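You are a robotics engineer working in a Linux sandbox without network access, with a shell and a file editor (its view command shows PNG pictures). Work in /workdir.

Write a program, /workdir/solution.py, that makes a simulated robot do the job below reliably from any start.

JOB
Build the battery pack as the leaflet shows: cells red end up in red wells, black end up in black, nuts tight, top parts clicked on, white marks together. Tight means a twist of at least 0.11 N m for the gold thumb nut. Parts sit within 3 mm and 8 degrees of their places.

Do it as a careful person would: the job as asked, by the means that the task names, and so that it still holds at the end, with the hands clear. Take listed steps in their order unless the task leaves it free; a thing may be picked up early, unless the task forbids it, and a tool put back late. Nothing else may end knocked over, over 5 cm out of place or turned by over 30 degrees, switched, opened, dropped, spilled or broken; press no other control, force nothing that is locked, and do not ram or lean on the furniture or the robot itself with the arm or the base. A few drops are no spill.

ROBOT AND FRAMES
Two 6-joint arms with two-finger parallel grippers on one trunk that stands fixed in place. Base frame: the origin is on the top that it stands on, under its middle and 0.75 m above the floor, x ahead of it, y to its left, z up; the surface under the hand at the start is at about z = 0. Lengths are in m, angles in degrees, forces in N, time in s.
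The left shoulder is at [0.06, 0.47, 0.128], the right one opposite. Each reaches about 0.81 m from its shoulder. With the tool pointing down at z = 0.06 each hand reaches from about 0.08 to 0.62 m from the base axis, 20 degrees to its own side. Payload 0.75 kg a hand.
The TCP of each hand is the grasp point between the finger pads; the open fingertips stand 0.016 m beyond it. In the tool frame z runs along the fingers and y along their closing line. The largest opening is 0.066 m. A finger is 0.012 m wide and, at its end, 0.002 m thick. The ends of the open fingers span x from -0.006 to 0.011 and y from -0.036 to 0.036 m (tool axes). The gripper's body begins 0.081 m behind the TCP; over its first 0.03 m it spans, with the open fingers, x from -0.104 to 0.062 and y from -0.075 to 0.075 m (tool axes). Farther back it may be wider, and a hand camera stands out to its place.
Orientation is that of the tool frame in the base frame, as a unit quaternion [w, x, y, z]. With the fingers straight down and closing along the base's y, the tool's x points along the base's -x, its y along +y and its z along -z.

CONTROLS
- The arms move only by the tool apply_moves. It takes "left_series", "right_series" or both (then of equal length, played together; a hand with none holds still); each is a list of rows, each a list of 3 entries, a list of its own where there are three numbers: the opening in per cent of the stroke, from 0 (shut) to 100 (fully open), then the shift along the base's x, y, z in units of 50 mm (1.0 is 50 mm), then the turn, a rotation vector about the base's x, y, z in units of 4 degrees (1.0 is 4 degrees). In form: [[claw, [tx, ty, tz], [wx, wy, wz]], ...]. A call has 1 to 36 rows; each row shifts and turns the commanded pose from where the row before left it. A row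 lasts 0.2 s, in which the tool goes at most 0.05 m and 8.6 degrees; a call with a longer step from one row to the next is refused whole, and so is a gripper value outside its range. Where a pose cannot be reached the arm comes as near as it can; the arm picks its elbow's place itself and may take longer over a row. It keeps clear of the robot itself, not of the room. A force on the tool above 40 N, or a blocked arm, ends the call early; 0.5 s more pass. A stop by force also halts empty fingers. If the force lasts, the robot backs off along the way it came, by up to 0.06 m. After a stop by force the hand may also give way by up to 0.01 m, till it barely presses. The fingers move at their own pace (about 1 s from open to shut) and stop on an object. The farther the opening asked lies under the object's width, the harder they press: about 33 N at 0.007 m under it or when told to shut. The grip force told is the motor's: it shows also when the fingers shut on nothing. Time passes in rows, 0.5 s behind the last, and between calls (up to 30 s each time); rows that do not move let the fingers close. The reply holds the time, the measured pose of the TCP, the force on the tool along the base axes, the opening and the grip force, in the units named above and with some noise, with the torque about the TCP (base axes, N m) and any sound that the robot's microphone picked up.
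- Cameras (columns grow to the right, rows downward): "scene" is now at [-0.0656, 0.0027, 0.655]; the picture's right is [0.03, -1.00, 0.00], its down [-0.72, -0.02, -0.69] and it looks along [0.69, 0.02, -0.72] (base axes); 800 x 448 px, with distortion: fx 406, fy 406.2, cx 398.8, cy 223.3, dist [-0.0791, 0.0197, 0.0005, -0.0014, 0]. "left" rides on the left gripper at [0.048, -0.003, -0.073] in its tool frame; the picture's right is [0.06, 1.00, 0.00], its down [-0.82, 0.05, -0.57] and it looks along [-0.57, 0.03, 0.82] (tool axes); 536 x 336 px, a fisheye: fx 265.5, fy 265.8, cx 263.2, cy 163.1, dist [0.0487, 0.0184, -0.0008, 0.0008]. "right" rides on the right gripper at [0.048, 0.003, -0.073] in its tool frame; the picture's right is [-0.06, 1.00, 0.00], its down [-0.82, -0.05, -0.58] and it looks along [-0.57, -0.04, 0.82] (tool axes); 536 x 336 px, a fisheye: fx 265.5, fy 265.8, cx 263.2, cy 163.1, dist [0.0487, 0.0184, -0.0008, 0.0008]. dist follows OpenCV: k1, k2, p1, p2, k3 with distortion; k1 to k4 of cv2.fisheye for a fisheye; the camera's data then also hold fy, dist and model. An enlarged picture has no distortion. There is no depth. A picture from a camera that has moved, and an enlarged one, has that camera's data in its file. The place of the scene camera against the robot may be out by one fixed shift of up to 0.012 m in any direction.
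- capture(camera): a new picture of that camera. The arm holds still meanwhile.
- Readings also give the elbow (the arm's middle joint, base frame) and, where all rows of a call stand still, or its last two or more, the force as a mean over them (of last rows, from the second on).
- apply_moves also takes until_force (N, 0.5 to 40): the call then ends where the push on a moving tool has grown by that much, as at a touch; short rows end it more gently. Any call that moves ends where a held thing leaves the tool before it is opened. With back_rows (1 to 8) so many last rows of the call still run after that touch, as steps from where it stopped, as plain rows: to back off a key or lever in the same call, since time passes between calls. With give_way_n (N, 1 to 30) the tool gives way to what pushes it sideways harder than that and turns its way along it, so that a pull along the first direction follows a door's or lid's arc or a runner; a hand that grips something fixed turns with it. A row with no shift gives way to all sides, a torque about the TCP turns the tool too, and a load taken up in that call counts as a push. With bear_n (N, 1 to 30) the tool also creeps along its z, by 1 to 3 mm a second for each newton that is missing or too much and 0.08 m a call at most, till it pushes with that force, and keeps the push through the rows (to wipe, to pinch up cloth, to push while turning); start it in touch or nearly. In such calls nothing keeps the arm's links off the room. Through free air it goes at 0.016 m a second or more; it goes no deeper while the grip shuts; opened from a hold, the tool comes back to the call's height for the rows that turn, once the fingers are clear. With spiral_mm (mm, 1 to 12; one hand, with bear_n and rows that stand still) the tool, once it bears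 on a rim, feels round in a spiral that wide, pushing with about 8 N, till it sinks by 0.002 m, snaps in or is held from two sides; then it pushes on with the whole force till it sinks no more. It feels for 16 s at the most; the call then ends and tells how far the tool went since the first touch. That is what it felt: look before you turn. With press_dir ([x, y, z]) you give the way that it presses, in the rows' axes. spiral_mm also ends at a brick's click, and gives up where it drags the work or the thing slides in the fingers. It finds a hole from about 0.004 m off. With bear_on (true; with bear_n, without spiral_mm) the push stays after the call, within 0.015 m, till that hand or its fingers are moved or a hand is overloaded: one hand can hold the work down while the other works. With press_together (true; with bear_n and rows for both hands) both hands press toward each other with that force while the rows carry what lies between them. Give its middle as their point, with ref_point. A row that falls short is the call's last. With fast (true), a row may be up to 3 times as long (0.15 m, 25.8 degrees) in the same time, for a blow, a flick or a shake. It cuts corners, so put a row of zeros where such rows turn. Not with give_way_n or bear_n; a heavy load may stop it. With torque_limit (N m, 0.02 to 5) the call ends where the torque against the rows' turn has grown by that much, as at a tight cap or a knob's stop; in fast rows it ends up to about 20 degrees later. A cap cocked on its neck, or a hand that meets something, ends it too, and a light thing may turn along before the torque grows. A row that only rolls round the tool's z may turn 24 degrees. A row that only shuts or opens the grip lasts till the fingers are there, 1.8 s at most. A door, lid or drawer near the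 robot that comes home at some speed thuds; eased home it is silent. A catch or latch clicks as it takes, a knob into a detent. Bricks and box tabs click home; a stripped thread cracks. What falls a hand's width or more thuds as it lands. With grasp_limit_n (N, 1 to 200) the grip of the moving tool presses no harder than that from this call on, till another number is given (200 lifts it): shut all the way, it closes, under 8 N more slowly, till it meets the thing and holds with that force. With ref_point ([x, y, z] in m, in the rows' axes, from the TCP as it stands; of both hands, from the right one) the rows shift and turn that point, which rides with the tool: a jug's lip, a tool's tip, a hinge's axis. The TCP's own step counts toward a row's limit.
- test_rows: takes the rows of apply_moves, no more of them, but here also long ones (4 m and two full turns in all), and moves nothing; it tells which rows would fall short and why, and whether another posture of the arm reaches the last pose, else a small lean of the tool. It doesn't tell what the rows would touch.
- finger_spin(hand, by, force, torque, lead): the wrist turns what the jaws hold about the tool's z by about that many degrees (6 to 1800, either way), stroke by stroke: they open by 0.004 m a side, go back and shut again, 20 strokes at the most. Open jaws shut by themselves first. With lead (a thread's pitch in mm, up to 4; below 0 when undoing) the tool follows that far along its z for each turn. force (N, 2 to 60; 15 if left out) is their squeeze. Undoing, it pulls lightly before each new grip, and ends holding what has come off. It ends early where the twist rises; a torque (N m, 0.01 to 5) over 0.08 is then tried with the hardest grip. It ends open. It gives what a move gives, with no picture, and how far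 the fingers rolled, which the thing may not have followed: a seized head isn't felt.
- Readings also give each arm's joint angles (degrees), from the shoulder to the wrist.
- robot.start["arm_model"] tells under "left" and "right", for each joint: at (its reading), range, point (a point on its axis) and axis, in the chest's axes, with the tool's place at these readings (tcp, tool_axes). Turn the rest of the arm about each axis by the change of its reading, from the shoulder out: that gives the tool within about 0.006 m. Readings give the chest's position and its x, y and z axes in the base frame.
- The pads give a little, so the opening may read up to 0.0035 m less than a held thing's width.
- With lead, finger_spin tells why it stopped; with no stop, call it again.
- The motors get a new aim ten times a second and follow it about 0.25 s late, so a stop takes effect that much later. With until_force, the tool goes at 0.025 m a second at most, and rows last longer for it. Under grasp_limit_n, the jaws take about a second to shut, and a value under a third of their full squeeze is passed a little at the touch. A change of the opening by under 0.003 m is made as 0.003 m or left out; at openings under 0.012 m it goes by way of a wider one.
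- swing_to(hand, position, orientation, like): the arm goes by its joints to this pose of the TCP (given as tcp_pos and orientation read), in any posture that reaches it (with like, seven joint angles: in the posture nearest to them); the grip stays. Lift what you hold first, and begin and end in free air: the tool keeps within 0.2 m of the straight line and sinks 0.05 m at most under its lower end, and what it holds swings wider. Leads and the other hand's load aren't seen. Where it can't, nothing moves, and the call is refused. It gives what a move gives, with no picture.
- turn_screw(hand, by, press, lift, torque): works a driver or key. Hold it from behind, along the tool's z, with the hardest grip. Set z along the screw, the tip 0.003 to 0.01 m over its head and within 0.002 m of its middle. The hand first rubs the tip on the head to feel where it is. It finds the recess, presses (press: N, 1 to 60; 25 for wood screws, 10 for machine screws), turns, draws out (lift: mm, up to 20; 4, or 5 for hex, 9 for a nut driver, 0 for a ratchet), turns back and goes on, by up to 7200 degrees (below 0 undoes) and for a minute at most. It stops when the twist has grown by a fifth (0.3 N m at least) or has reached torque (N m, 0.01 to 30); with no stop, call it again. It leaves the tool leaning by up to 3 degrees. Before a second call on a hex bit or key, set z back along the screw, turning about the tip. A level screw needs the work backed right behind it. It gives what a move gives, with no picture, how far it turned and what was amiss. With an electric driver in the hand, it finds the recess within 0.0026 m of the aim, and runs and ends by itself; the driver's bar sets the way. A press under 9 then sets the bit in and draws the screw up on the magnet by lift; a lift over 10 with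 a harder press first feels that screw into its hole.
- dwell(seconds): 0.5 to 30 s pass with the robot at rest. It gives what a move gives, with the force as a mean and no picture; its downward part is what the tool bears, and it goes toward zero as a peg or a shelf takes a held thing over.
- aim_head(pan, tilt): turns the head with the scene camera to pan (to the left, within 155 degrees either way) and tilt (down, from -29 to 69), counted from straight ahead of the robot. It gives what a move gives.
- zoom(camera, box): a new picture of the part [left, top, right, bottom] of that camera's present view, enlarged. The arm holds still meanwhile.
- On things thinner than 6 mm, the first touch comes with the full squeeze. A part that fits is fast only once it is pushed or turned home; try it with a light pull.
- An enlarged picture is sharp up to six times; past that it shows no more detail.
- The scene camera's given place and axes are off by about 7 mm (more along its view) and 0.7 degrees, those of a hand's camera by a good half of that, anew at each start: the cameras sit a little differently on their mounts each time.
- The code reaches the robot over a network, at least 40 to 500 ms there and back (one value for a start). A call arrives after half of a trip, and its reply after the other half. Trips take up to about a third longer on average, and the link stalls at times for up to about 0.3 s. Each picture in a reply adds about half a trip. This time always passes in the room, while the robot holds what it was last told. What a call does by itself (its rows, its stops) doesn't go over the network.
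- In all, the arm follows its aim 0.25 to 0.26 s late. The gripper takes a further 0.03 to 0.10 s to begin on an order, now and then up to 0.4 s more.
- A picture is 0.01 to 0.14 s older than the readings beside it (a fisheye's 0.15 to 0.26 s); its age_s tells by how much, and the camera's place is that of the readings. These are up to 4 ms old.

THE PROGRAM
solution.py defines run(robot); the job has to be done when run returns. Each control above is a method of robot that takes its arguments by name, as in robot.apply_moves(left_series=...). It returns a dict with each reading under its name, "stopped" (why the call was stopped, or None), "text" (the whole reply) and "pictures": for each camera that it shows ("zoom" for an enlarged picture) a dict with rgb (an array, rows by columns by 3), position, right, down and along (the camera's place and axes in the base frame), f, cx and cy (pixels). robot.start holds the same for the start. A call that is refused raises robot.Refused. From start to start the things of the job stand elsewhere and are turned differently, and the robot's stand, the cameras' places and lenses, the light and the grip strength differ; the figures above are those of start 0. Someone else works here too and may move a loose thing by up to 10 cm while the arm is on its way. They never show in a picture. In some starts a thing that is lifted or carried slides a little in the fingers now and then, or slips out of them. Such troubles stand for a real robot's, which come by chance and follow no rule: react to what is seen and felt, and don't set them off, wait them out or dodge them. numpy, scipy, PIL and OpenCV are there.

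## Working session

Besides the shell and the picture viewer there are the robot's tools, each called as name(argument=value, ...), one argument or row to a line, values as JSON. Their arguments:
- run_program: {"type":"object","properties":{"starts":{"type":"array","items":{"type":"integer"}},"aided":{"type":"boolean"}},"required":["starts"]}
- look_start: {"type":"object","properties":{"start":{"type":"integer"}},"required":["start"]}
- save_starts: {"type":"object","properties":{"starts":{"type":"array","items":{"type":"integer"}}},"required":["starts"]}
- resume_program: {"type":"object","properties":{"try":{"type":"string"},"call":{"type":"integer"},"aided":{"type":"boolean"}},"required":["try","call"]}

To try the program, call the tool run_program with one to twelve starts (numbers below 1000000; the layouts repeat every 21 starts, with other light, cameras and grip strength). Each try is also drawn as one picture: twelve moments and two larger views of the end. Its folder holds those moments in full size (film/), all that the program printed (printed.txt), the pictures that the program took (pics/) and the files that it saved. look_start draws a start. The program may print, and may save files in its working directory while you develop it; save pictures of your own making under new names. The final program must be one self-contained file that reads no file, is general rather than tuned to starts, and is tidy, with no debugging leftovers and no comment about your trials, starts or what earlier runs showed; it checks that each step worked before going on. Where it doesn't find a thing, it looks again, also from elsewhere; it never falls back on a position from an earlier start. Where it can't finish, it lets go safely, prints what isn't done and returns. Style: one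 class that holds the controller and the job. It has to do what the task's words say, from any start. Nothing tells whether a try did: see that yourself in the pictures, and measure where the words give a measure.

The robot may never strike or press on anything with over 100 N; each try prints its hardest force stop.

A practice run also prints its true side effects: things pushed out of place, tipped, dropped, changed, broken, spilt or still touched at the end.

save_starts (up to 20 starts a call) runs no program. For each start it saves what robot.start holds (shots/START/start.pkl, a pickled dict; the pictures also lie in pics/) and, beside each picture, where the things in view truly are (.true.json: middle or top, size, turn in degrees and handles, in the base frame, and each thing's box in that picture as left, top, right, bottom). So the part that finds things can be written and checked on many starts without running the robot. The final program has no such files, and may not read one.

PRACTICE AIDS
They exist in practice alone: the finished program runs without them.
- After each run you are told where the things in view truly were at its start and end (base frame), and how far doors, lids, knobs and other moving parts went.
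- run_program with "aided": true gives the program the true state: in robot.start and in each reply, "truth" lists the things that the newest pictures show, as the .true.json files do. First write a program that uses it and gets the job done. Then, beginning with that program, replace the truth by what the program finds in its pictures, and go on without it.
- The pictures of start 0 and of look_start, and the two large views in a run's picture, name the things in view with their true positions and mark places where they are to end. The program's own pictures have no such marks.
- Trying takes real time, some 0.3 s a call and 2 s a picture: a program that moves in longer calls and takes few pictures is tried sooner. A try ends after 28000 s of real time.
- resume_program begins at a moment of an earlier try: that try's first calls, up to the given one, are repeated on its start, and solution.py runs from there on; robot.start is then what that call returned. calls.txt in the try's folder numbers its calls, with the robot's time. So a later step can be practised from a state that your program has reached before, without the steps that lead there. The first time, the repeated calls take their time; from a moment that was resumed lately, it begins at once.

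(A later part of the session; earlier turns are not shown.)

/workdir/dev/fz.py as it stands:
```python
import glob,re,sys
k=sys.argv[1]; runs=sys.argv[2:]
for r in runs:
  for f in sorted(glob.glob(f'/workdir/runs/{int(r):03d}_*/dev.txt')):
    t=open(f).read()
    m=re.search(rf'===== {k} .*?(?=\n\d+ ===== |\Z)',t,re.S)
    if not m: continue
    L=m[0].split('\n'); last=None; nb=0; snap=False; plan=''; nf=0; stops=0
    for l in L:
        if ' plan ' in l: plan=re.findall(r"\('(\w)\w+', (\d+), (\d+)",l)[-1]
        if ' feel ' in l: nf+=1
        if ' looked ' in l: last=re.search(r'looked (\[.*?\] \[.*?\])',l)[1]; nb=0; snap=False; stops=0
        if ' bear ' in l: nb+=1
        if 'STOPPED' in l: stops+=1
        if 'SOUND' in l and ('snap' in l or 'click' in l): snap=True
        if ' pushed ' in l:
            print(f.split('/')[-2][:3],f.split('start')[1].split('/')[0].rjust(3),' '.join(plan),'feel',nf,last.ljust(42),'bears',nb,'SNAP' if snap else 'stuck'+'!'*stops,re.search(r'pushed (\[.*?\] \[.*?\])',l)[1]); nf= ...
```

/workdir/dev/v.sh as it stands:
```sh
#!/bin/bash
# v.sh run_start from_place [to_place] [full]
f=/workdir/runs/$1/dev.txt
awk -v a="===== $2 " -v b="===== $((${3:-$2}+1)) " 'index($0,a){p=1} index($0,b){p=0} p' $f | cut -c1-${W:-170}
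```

```bash
cd /workdir; for k in 13 15; do echo place $k; python3 dev/fz.py $k 34 31 29 | awk '{for(i=1;i<=NF;i++) if($i=="bears") printf "%s%s ", $(i+1), ($(i+2)=="SNAP"?"":$(i+2))} END{print ""}'; python3 dev/fz.py $k 34 31 29 | grep stuck; done; W=190 dev/v.sh 034_start133 5 | cut -c1-190 | head -40;  W=190 dev/v.sh 034_start133 10 11 | grep -v "  nut \|twist" | cut -c1-190 | head -70
```

```text
place 13
6 7 9 9 8 5 6 8 8 6 6 5 5 6 8 8 5 8 7 5 5 9 8 4 9 8 8 6 12stuck! 12stuck! 12stuck! 12stuck! 12stuck! 12stuck! 12stuck! 12stuck! 12stuck! 12stuck! 12stuck! 12stuck! 12stuck 12stuck! 12stuck 12stuck 12stuck! 7 9 5 6 12stuck! 12stuck! 12stuck! 12stuck! 12stuck! 12stuck! 12stuck! 6 6 5 
029  40 l 30 25 feel 2 [ 0.31 -0.32  2.4 ] [ 0.58  2.11 -0.32]    bears 12 stuck! [-0.49 -0.25  6.86] [-0.02 -0.61 -0.15]
029  40 l 30 25 feel 9 [-0.38  0.35  3.12] [-1.42 -0.81 -0.21]    bears 12 stuck! [-0.21 -1.09 10.3 ] [-0.33 -0.78 -0.43]
029  40 l 30 25 feel 3 [-0.16  0.47  2.92] [-0.37 -0.18  0.18]    bears 12 stuck! [-0.43 -0.25  5.71] [-0.21 -0.48 -0.25]
029  40 l 30 25 feel 9 [-0.28  0.35  2.71] [ 1.88  1.18 -0.07]    bears 12 stuck! [ 1.51 -1.47  9.3 ] [-0.69 -0.94  0.14]
029  40 l 30 25 feel 2 [0.04 0.25 2.36] [-0.73 -1.73  0.37]       bears 12 stuck! [ 0.59 -1.51  7.2 ] [-0.48 -0.55 -0.05]
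029  40 l 30 25 feel 9 [ 1.1  -0.4   4.47] [-0.36 -2.21  0.16]    bears 12 stuck! [ 0.57 -0.6   7.17] [-0.26 -0.62 -0.26]
029  40 l 30 25 feel 3 [-0.07  0.34  2.37] [-0.95 -0.18  0.11]    bears 12 stuck! [-0.23 -1.06  8.47] [-0.38 -0.68 -0.24]
029  40 l 30 25 feel 1 [0.17 0.05 2.58] [-0.02 -0.65  0.78]       bears 12 stuck! [ 0.13 -1.02  8.19] [-0.3  -0.7  -0.41]
029  40 l 35 25 feel 2 [-0.    0.07  1.94] [ 0.19  0.71 -0.33]    bears 12 stuck! [ 0.11 -0.64  6.48] [-0.36 -0.47  0.06]
029  40 l 35 25 feel 18 [-0.05  0.27  2.26] [ 0.04  2.01 -0.8 ]    bears 12 stuck! [-0.35  0.77  4.28] [ 0.01 -0.03 -0.22]
029  40 l 35 25 feel 1 [-0.12  0.45  2.48] [-1.07 -0.3   0.87]    bears 12 stuck! [-0.92  0.81  3.78] [ 0.21 -0.15 -0.27]
029  40 l 35 25 feel 4 [-0.19 -0.17  2.87] [-1.82 -1.03 -0.28]    bears 12 stuck! [ 0.25 -1.04  7.14] [-0.14 -0.58 -0.14]
029  40 l 35 25 feel 2 [-0.16  0.23  2.26] [-0.73 -1.02  0.51]    bears 12 stuck [-2.17  1.62  3.62] [ 0.13  0.37 -0.49]
029  40 l 35 25 feel 1 [-0.31  0.61  3.18] [-0.47 -0.06  0.05]    bears 12 stuck! [-1.33  1.    3.12] [ 0.23 -0.12 -0.09]
029  40 l 35 25 feel 0 [ 0.39 -0.35  2.68] [ 0.34 -0.79  0.15]    bears 12 stuck [-1.37  0.33  4.71] [ 0.08 -0.32 -0.33]
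029  40 l 35 25 feel 9 [0.04 0.27 2.34] [-0.46 -1.52  0.98]       bears 12 stuck [-1.12  1.29  2.47] [ 0.1  -0.03 -0.16]
029  40 l 35 25 feel 0 [-0.3   0.64  2.  ] [0.19 0.2  0.16]       bears 12 stuck! [ 1.9  -1.46  8.79] [-0.58 -0.88  0.06]
029  49 l 45 25 feel 18 [0.22 0.53 2.9 ] [ 1.14  0.49 -0.16]       bears 12 stuck! [ 1.61 -1.59 15.3 ] [-0.82 -1.2  -0.04]
029  49 l 45 25 feel 9 [0.14 0.67 3.01] [-1.65 -0.49  0.02]       bears 12 stuck! [ 0.46 -1.12 12.93] [-0.46 -1.07 -0.47]
029  49 l 45 25 feel 9 [0.09 0.72 3.11] [-1.46 -1.31  0.1 ]       bears 12 stuck! [ 1.67 -2.65 14.83] [-0.92 -0.89  0.38]
029  49 l 45 25 feel 1 [-0.06  0.47  2.58] [-0.45 -0.75  0.46]    bears 12 stuck! [ 0.57 -1.41 11.35] [-0.65 -0.73 -0.08]
029  49 l 45 25 feel 3 [0.39 0.39 2.54] [-1.32 -0.25  0.32]       bears 12 stuck! [ 0.66 -2.33 12.04] [-0.6  -0.78 -0.6 ]
029  49 l 45 25 feel 6 [0.28 0.03 2.74] [-1.78  0.45 -0.03]       bears 12 stuck! [ 0.1  -1.29  9.34] [-0.23 -0.68 -0.31]
029  49 l 45 25 feel 1 [-0.04  0.31  2.53] [-0.9  -0.68  0.67]    bears 12 stuck! [ 1.24 -2.21 11.9 ] [-0.57 -1.01 -0.11]
place 15
6 6 6 5 6 6 2 7 6 2 6 6 6 8 7 7 4 6 6 6 6 6 2 7 2 6 6 8 3 8 4 5 8 5 
415 ===== 5 a cell in a black well cpu 108
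418  tiles H [  0.83 355.  ] cov:0.76/284 cel*:0.51/33 cel*:0.79/56 cel*:0.75/61 cel*:0.74/40 spa:0.70/688 lin:0.92/129 lin:0.85/82 mod:0.65/46 cel:0.95/74 cel*:0.61/31 nut:0.76/31 lin:0.86/
418 plan 15.6 [('right', 40, 18, [5, 39, 72, 42, 51, 103]), ('right', 52, 18, [53, 36, 60, 26, 37, -15]), ('left', 55, 18, [-21, 30, 72, -54, 90, -75]), ('left', 35, 18, [-40, 39, 65, -17, 4
423   look r [ 0.46  0.05  0.9  -0.09 -0.05  0.07] cell 0.74 [0.6, -0.1, -0.27, -0.12, -0.27, 0.0] H [0. 0.] [0. 0. 0.]
428   look r [-0.   -0.06  0.14 -0.02 -0.01 -0.03] cell 0.76 [-0.13, -0.09, 0.19, -0.3, -0.29, 0.0] H [0. 0.] [0. 0. 0.]
439 STOPPED stopped in row 7 (right hand): the held thing left the tool; the commanded pose is now the measured one
Trouble: the right arm was stopped (stopped in row 7 (right hand): the held thing left the tool; the commanded pose is now the measured one).
446  tiles H [  0.82 353.  ] cov:0.76/290 cel*:0.71/43 cel*:0.84/59 cel*:0.79/61 cel*:0.86/56 spa:0.74/688 lin:0.93/129 lin:0.86/82 mod:0.71/77 cel*:0.63/36 nut:0.76/31 lin:0.90/100 fus:0.59
447 plan 26.4 [('right', 48, 18, [6, 39, 85, 64, 37, 86]), ('right', 40, 18, [43, 46, 55, 15, 41, -23])]
451   look r [ 0.63 -0.98  0.36  0.15 -0.07  0.27] cell 0.72 [1.04, -0.4, 0.27, 0.6, -0.32, 2.53] H [0. 0.] [0. 0. 0.]
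457   look r [ 0.19 -0.17 -0.03  0.08 -0.03  0.06] cell 0.7 [0.08, 0.08, -0.1, 0.11, -0.08, 0.03] H [0. 0.] [0. 0. 0.]
471   look r [-0.21  0.57 -0.32 -0.18  0.06 -0.13] cell 0.7 [1.03, 0.43, 2.22, 1.66, 1.4, -1.36] H [  0.76 571.  ] [-0.12 -0.08 -0.02]
476   look r [ 0.06 -0.64  0.41 -0.02 -0.01  0.04] cell 0.58 [0.01, -0.04, 0.05, 0.02, -0.49, -0.05] H [  0.68 515.  ] [-0.17 -0.04 -0.01]
476     looked [ 0.43  0.41 20.35] [ 0.6  -0.17  0.81] F [-0.1, 0.2, 3.7] open 16.9
480     feel [-0.38 -0.87 11.57] [0.13 0.37 1.18] F [-10.7, -10.0, 1.2] open 16.9
483   look r [-0.24  0.17 -0.12  0.08 -0.05 -0.02] cell 0.53 [-0.4, -0.44, 1.15, -0.37, 1.05, 0.37] H [  0.68 527.  ] [ 0.01 -0.   -0.02]
483     looked [-0.57 -0.63 10.76] [-0.41  1.32  1.16] F [-10.0, -8.8, 1.3] open 16.9
484     down [ 1.22  1.74 -0.71] [ 0.42 -0.22 -0.18] F [15.2, 12.5, 2.1] open 16.9
485     bear [-0.98 -0.83 -0.03 -0.27  0.18  0.14] [1.1, 1.01, 8.06]
486     bear [-0.71 -0.97  0.89  0.06  0.39  0.06] [-3.47, -3.25, 15.38]
487     pushed [ 0.42  1.04 -1.23] [ 0.38 -0.14  0.11] F [-3.2, -3.0, 6.0] open 16.9
492   look r [ 0.09 -0.1   0.32 -0.02 -0.01 -0.04] cell 0.55 [0.03, -0.23, 0.14, -0.34, 0.96, 0.02] H [  0.71 503.  ] [-0.03  0.02  0.01]
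492   miss [ 0.41 -1.09  0.82] holder [-1.61 -2.21 -1.23]
690 ===== 10 the cover cpu 190
693  tiles H [  0.74 193.  ] cov:0.76/290 cel*:0.20/3 cel*:0.75/6 cel*:0.65/21 cel*:0.00/0 spa*:0.48/219 lin*:0.79/70 lin*:0.35/24 mod:0.67/4 cel*:0.00/0 nut:0.76/31 lin*:0.79/78 fus:0.00/0 
693 plan 13.2 [('left', 40, 56, [-41, 32, 94, 33, 81, 20]), ('left', 40, 56, [-33, 50, 42, -36, 69, -114])]
697   look l [-0.14 -0.83 -0.25 -0.21  0.39 -0.14] cover 0.81 [-5.16, -3.23, 5.86, -0.71, 0.58, -0.67] H [0. 0.] [0. 0. 0.]
701   look l [-0.23 -0.11  0.37 -0.03  0.01 -0.03] cover 0.82 [-0.15, -0.14, 0.27, -0.04, 0.15, 0.03] H [0. 0.] [0. 0. 0.]
Trouble: the left hand cannot set the cover down as it holds it.
713  tiles H [  0.78 269.  ] cov:0.67/231 cel*:0.40/3 cel*:0.64/12 cel*:0.61/21 cel*:0.00/0 spa*:0.56/287 lin*:0.78/70 lin*:0.75/89 mod:0.72/77 cel*:0.00/0 nut:0.76/31 lin*:0.70/78 fus:0.00/
717   look l [-1.38 -0.02 -1.48 -0.07  0.31 -0.23] cover 0.51 [0.27, 0.07, 0.5, -0.11, -0.22, 0.28] H [0. 0.] [0. 0. 0.]
725   look l [-0.23  0.29 -0.76 -0.    0.09 -0.03] cover 0.6 [-0.54, -0.03, 0.41, -0.02, -0.14, 0.03] H [0. 0.] [0. 0. 0.]
729  tiles H [  0.77 268.  ] cel*:0.40/3 cel*:0.64/12 cel*:0.57/21 cel*:0.00/0 spa*:0.55/287 lin*:0.75/70 lin*:0.74/89 mod:0.70/78 cel*:0.00/0 nut:0.76/31 lin*:0.71/78 fus:0.59/35 cap:0.92/3
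730 plan 18.6 [('left', 40, 56, [26, 39, 81, -21, 94, -28]), ('left', 40, 56, [-33, 50, 42, -36, 69, -114])]
734   look l [-0.86  0.1  -1.44  0.05  0.2  -0.18] cover 0.58 [-0.58, -0.88, 0.64, 0.04, -0.19, 0.08] H [0. 0.] [0. 0. 0.]
738   look l [ 0.3  -0.09 -0.21 -0.05  0.01  0.05] cover 0.58 [0.07, 0.15, -0.03, -0.0, -0.08, -0.08] H [0. 0.] [0. 0. 0.]
746   look l [ 0.86  0.25  0.05 -0.19  0.01  0.07] cover 0.69 [0.07, -0.02, -0.23, 0.35, 0.02, 0.04] H [  0.75 175.  ] [ 0.3  -0.09 -0.36]
753   look l [-0.23 -0.08 -0.34  0.01  0.06 -0.12] cover 0.69 [0.14, 0.03, -0.07, 0.04, 0.01, 0.1] H [  0.71 212.  ] [-0.36 -0.09  0.26]
753     looked [-0.17 -0.52 23.39] [-0.09 -0.09 -0.72] F [8.5, -4.0, 2.9] open 54.9
757     feel [-0.01 -0.58 11.26] [1.17 0.9  0.04] F [6.7, -3.5, 2.3] open 54.9
760   look l [ 0.21 -0.06  0.07 -0.02 -0.02  0.01] cover 0.68 [-0.08, 0.02, 0.1, -0.1, 0.07, -0.06] H [  0.71 246.  ] [-0.26 -0.02  0.09]
760     looked [ 0.36 -0.61 10.92] [ 1.08  1.   -0.06] F [4.7, -3.1, 2.9] open 54.9
761     down [ 0.95 -0.25 -0.08] [-0.16  0.2  -0.07] F [21.4, -14.6, 3.6] open 54.9
762     bear [ 1.01  1.08  0.76 -0.27  0.15  0.06] [0.91, -1.32, 1.89]
763     bear [ 1.12  1.29  1.03 -0.35  0.23  0.04] [-8.19, 5.22, 6.58]
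764     pushed [ 1.17  1.02 -0.15] [-0.24  0.33  0.07] F [-0.5, 0.4, 4.4] open 54.9
769   look l [-0.07 -0.03  0.16  0.   -0.05  0.  ] cover 0.81 [-0.26, -0.28, 0.08, 0.23, -0.86, -0.05] H [  0.76 849.  ] [-0.26 -0.   -0.05]
769   miss [ 1.31 -0.07  0.54] holder [-1.75 -2.19 -1.18]
769 ===== 11 a thumb nut cpu 205
772  tiles H [  0.77 237.  ] cel*:0.00/1 cel*:0.64/12 cel*:0.61/21 cel*:0.00/0 spa*:0.27/219 lin*:0.06/31 lin*:0.10/39 mod:0.67/19 cel*:0.00/0 nut:0.76/31 lin*:0.18/32 fus:0.62/35 cap:0.92/3
772 plan 6.4 [('left', 16, 22, [5, 40, 70, -17, 73, -38]), ('left', 30, 22, [-36, 31, 70, -7, 50, 13])]
776   look l [-1.09 -0.46 -1.75  0.15  0.11 -0.1 ] nut 0.54 [-1.36, -1.29, 1.67, -0.03, -0.77, 0.64] H [0. 0.] [0. 0. 0.]
781   look l [ 0.1   0.07 -0.03 -0.    0.05 -0.01] nut 0.51 [-0.08, -0.01, 0.06, 0.37, 0.01, -0.17] H [0. 0.] [0. 0. 0.]
793   look l [-0.44  0.62  0.19 -0.06  0.06 -0.15] nut 0.43 [-0.45, -1.13, 1.73, 4.57, -1.09, -3.17] H [  0.67 698.  ] [ 0.13 -0.24  0.19]
798   look l [-0.52 -0.33  0.19 -0.01  0.08 -0.02] nut 0.74 [-4.67, 1.1, 2.05, -4.04, -25.1, 0.37] H [  0.69 595.  ] [-0.47  0.02  0.15]
798     looked [ 3.91 -3.36 17.62] [-16.22 -19.65  -0.29] F [5.4, -3.8, 3.2] open 20.3
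802     feel [-11.8    8.38   4.43] [-0.33 -0.36  0.55] F [4.2, -3.1, 2.7] open 20.3
805   look l [-0.05  0.64 -0.07  0.03  0.09  0.23] nut 0.92 [-0.06, 0.01, 0.23, -0.28, 0.11, 0.03] H [  0.74 697.  ] [ 0.38  0.05 -0.25]
805     looked [-12.57   9.02   3.93] [-0.03 -0.4   1.05] F [3.4, -1.7, 2.1] open 20.3
Trouble: the nut has turned too far in the fingers.
809  tiles H [  0.78 234.  ] cel*:0.00/1 cel*:0.64/12 cel*:0.61/21 cel*:0.00/0 spa*:0.24/208 lin*:0.03/29 lin*:0.07/40 mod:0.53/15 cel*:0.00/0 nut:0.76/31 lin*:0.15/32 fus:0.62/35 cap:0.00/5
813   look l [-0.71 -0.2  -0.88  0.05  0.2  -0.02] nut 0.65 [-0.13, -0.15, 0.27, 1.05, 0.06, -0.12] H [0. 0.] [0. 0. 0.]
821   look l [-0.09  0.13 -0.19  0.    0.08  0.01] nut 0.72 [-0.39, -0.23, -0.36, 0.16, -0.03, -0.01] H [0. 0.] [0. 0. 0.]
825  tiles H [  0.79 231.  ] cel*:0.00/1 cel*:0.57/12 cel*:0.65/21 cel*:0.00/0 spa*:0.29/207 lin*:0.03/29 lin*:0.05/39 mod:0.70/18 cel*:0.00/0 nut:0.76/31 lin*:0.12/32 fus:0.59/35 cap:0.92/3
826 plan 6.9 [('left', 30, 22, [20, 41, 74, -12, 93, -23]), ('left', 30, 22, [-33, 32, 68, -17, 54, -145])]
830   look l [-0.52 -0.35 -0.92  0.19  0.2  -0.12] nut 0.84 [0.05, 0.17, -0.14, 0.24, 0.28, -0.0] H [0. 0.] [0. 0. 0.]
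836   look l [-0.23  0.15 -0.09  0.03  0.04 -0.  ] nut 0.86 [0.08, 0.11, -0.09, 0.09, 0.26, -0.0] H [0. 0.] [0. 0. 0.]
851   look l [ 0.62  0.09  0.44 -0.01 -0.07  0.  ] nut 0.68 [0.31, 0.62, -0.65, -2.14, -0.23, -1.46] H [  0.69 501.  ] [-0.36 -0.01  0.13]
856   look l [-0.11 -0.3  -0.04  0.05 -0.03  0.09] nut 0.7 [0.0, 0.1, -0.07, -0.11, -0.2, -0.06] H [  0.72 502.  ] [ 0.03 -0.19 -0.04]
856     looked [-0.66 -0.55 17.07] [-0.04  0.31  0.15] F [16.6, -9.4, 0.2] open 20.4
858     feel [-0.47  0.29  6.52] [ 0.29 -0.33  0.49] F [14.1, -7.9, 0.5] open 20.4
859     feel [0.17 0.4  5.16] [-0.41 -0.18  0.78] F [16.2, -9.7, 1.7] open 20.4
862   look l [ 0.06 -0.13 -0.23  0.04  0.08  0.01] nut 0.46 [0.16, 0.02, 0.44, -0.72, 0.6, -0.47] H [  0.73 500.  ] [ 0.    0.14 -0.2 ]
862     looked [-0.01 -0.2   4.61] [-1.05  0.44  0.7 ] F [15.0, -8.4, -0.5] open 20.4
869   look l [ 0.53  0.3  -0.43 -0.07 -0.04 -0.04] nut 0.66 [-0.01, 0.16, -0.14, 0.07, -0.19, 0.42] H [  0.73 449.  ] [-0.28  0.91  0.42]
869   miss [0.76 4.72 0.99] holder [-2.04 -1.18 -0.82]
872  tiles H [  0.76 226.  ] cel*:0.00/1 cel*:0.57/12 cel*:0.58/22 cel*:0.00/0 spa*:0.27/206 lin*:0.14/35 lin*:0.09/31 mod:0.63/17 cel*:0.00/0 nut:0.76/31 lin*:0.13/36 fus:0.59/35 cap:0.92/3
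873 touch right 36 [ 39.  36.  82.  22.  30. -35.]
877   look r [ 0.19 -0.35  0.02  0.04 -0.09 -0.  ] cover 0.76 [-0.24, -0.11, 0.15, 0.06, -0.12, 0.05] H [  0.73 858.  ] [-0.46 -0.18  0.06]
881   look r [ 0.13 -0.1   0.44 -0.01 -0.   -0.01] cover 0.73 [0.08, 0.02, -0.06, 0.03, 0.1, -0.01] H [  0.7 722. ] [0.05 0.04 0.04]
886 stroke left 35 120.0 [-49.  44.  48.  34.  78. -74.]
890   look l [ 0.21 -0.29  0.19 -0.17  0.02  0.05] nut 0.62 [-0.02, 0.05, -0.19, 0.0, -0.0, 0.0] H [  0.71 466.  ] [-0.01  0.05  0.  ]
896   look l [ 0.11 -0.13 -0.02 -0.06  0.01  0.  ] nut 0.58 [-0.14, -0.14, 0.04, -0.0, -0.0, 0.01] H [  0.71 496.  ] [-0.12 -0.14  0.01]
909   look l [ 0.   -0.49  0.27 -0.09  0.   -0.  ] nut 0.77 [-2.26, -0.17, -0.28, -0.0, -0.0, 0.44] H [  0.68 482.  ] [-1.66 -0.17  0.44]
921   look l [-0.05 -0.34  0.53 -0.07 -0.04 -0.04] nut 0.83 [-0.12, -0.16, -0.3, 0.0, -0.0, -0.06] H [  0.68 506.  ] [-0.2  -0.16 -0.06]
931   look l [-0.13 -0.48  0.08 -0.04 -0.1  -0.02] nut 0.83 [-0.23, -0.11, -0.38, 0.0, -0.0, -0.03] H [  0.66 510.  ] [-0.27 -0.12 -0.03]
941   look l [-0.25 -0.41 -0.08 -0.06 -0.03 -0.02] nut 0.82 [0.02, -0.13, -0.25, 0.0, -0.01, -0.06] H [  0.67 524.  ] [-0.06 -0.14 -0.06]
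951   look l [ 0.01 -0.4   0.23 -0.09 -0.1  -0.01] nut 0.79 [0.08, -0.1, -0.23, 0.0, -0.0, -0.04] H [  0.67 528.  ] [ 0.03 -0.1  -0.04]
961   look l [ 0.01 -0.31  0.12 -0.07 -0.   -0.06] nut 0.79 [0.07, 0.04, -0.25, -0.0, -0.0, -0.03] H [  0.68 517.  ] [ 0.03  0.04 -0.03]
973   look l [ 0.07 -0.3   0.07 -0.01 -0.03 -0.08] nut 0.79 [0.14, 0.03, -0.23, 0.0, -0.0, -0.08] H [  0.66 525.  ] [ 0.03  0.03 -0.08]
983   look l [ 0.19 -0.3  -0.05 -0.09 -0.06 -0.  ] nut 0.79 [-0.07, 0.04, -0.31, -0.0, -0.0, 0.02] H [  0.66 522.  ] [-0.04  0.04  0.02]
996   look l [ 0.12  0.02 -0.03 -0.07  0.   -0.01] nut 0.69 [0.12, 0.04, -0.28, -0.0, -0.0, -0.04] H [  0.67 528.  ] [ 0.06  0.04 -0.04]
1009   look l [ 0.12 -0.11  0.06 -0.08 -0.05 -0.01] nut 0.73 [-0.21, 0.16, -0.3, -0.0, -0.0, 0.1] H [  0.66 514.  ] [-0.07  0.16  0.1 ]
```

```bash
cd /workdir && ls && cat mk.sh && wc -l src/* && grep -n "def click_home" -A60 src/45_handling*
```

```text
dev
mk.sh
mont.py
pics
runs
shots
snap_0.txt
snap_1.txt
snap_10.txt
snap_11.txt
snap_12.txt
snap_2.txt
snap_3.txt
snap_4.txt
snap_5.txt
snap_6.txt
snap_7.txt
snap_8.txt
snap_9.txt
snap_a.txt
snap_b.txt
solution.py
src
start0
tr.py
v
#!/bin/bash
# mk.sh [extra dev files...]
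cd /workdir; python3 - "$@" <<'P'
import sys,glob
t=''
for f in sorted(glob.glob('src/*.py')):
    s=open(f).read()
    t+=('\n\n' if t and s.startswith('# ---') else '')+s
if len(sys.argv)<2: t=''.join(l for l in t.splitlines(True) if not l.strip().startswith('self.note('))
for f in sys.argv[1:]: t+=open(f).read()
compile(t,'solution.py','exec'); open('solution.py','w').write(t); print(t.count('\n'),'lines')
P
   292 src/10_geometry.py
   177 src/20_arm.py
   139 src/25_parts.py
   300 src/30_vision.py
    93 src/35_search.py
   481 src/40_class.py
   482 src/45_handling.py
   154 src/50_job.py
  2118 total
304:        def click_home():
305-            """Pushes till the part clicks; returns the gate from which to start again if it stays high."""
306-            for _ in range(2):
307-                if self.clicks == clicks:
308-                    self.glide(arm, aim(offset()[2] - 2)[0], 3)
309-                    self.bear(arm, aim(0)[1], part.kind.push, push_fit=True)
310-                    self.note('pushed', arm, seat())
311-                if self.clicks == clicks and next_gate(gates[0] - 2.7):
312-                    return gates[0]
313-            return 0
314-
315-        self.travel(arm, aim(gates[0] + 28)[0])
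316-        self.look_at_held(arm, 2, seat())
317-        gate, tried = gates[0], []
318-        while gate:
319-            if tried.count(gate) == 8:
320-                raise RuntimeError(f'the {part.kind.name} does not go into its place')
321-            if joint_angles(arm.base, aim(gate + 9)[0])[2] < JOINT_LOW[2] + 3:
322-                raise RuntimeError(f'the {part.kind.name} has turned too far in the fingers')
323-            tried.append(gate)
324-            self.glide(arm, aim(gate + 9)[0], 6)
325-            self.settle(arm, *aim(gate + 7), [0.8, 0.8, 2, *turns], 3)
326-            if next_gate(1.5) > gate:
327-                gate = gates[0]
328-                continue
329-            self.settle(arm, *aim(gate + 3.5), [0.5, 0.5, 1.5, *turns], 3)
330-            feel(gate, tried.count(gate) - 1)
331-            gate = next_gate(0.5 if target.on else 1.5)
332-            if target.on and not gate:
333-                gate = click_home()
334-        if part.kind is NUT:
335-            self.swing(arm, arm.T, middle(part), 0, self.free_arc(arm, arm.T, part, self.obstacles()), 3)
336-            self.drive(arm, [arm.aim], 0)
337-        elif not target.on:
338-            self.glide(arm, aim(-1)[0], 3)
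339-            self.note('down', arm, seat())
340-            self.bear(arm, aim(0)[1], part.kind.push)
341-            self.note('pushed', arm, seat())
342-        self.let_go(arm)
343-        self.rise(arm, 35)
344-        clicked = bool(target.on) and self.clicks > clicks
345-        part.T = seat() if clicked else part.T
346-        self.confirm(arm, part, clicked)
347-
348-    def touch(self, arms, part, point, turns, run_up):
349-        """Sets shut fingertips down on a point that goes with a part; returns the arm that suited best."""
350-        arm, T = self.best_pose(arms, [pose(point + 3 * Z, R) @ pose(-TIP + 5 * np.sign(R[2, 0].round(3)) * X)
351-                                       for R in turns], 0)
352-        hand = inverse(part.T) @ T
353-        self.note('touch', arm, T)
354-        self.park(self.other(arm))
355-        self.travel(arm, shifted(T, 10 * Z) @ pose(-run_up * Z), 0)
356-        for height in (6, 1):
357-            self.look(arm, part, 0.4, 0.4)
358-            self.glide(arm, shifted(part.T @ hand, height * Z), 6)
359-            self.settle(arm, shifted(part.T @ hand, height * Z), point, [1, 1, 2, 2, 2, 2], 3)
360-        self.nudge(arm, shifted(part.T @ hand, -5 * Z), point, [0.4, 0.4, 1, 2, 2, 2], 3)
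361-        return arm
362-
363-    def press(self, part):
364-        """Presses a part home with shut fingertips; a push fit that lies low and does not click was home already."""
```

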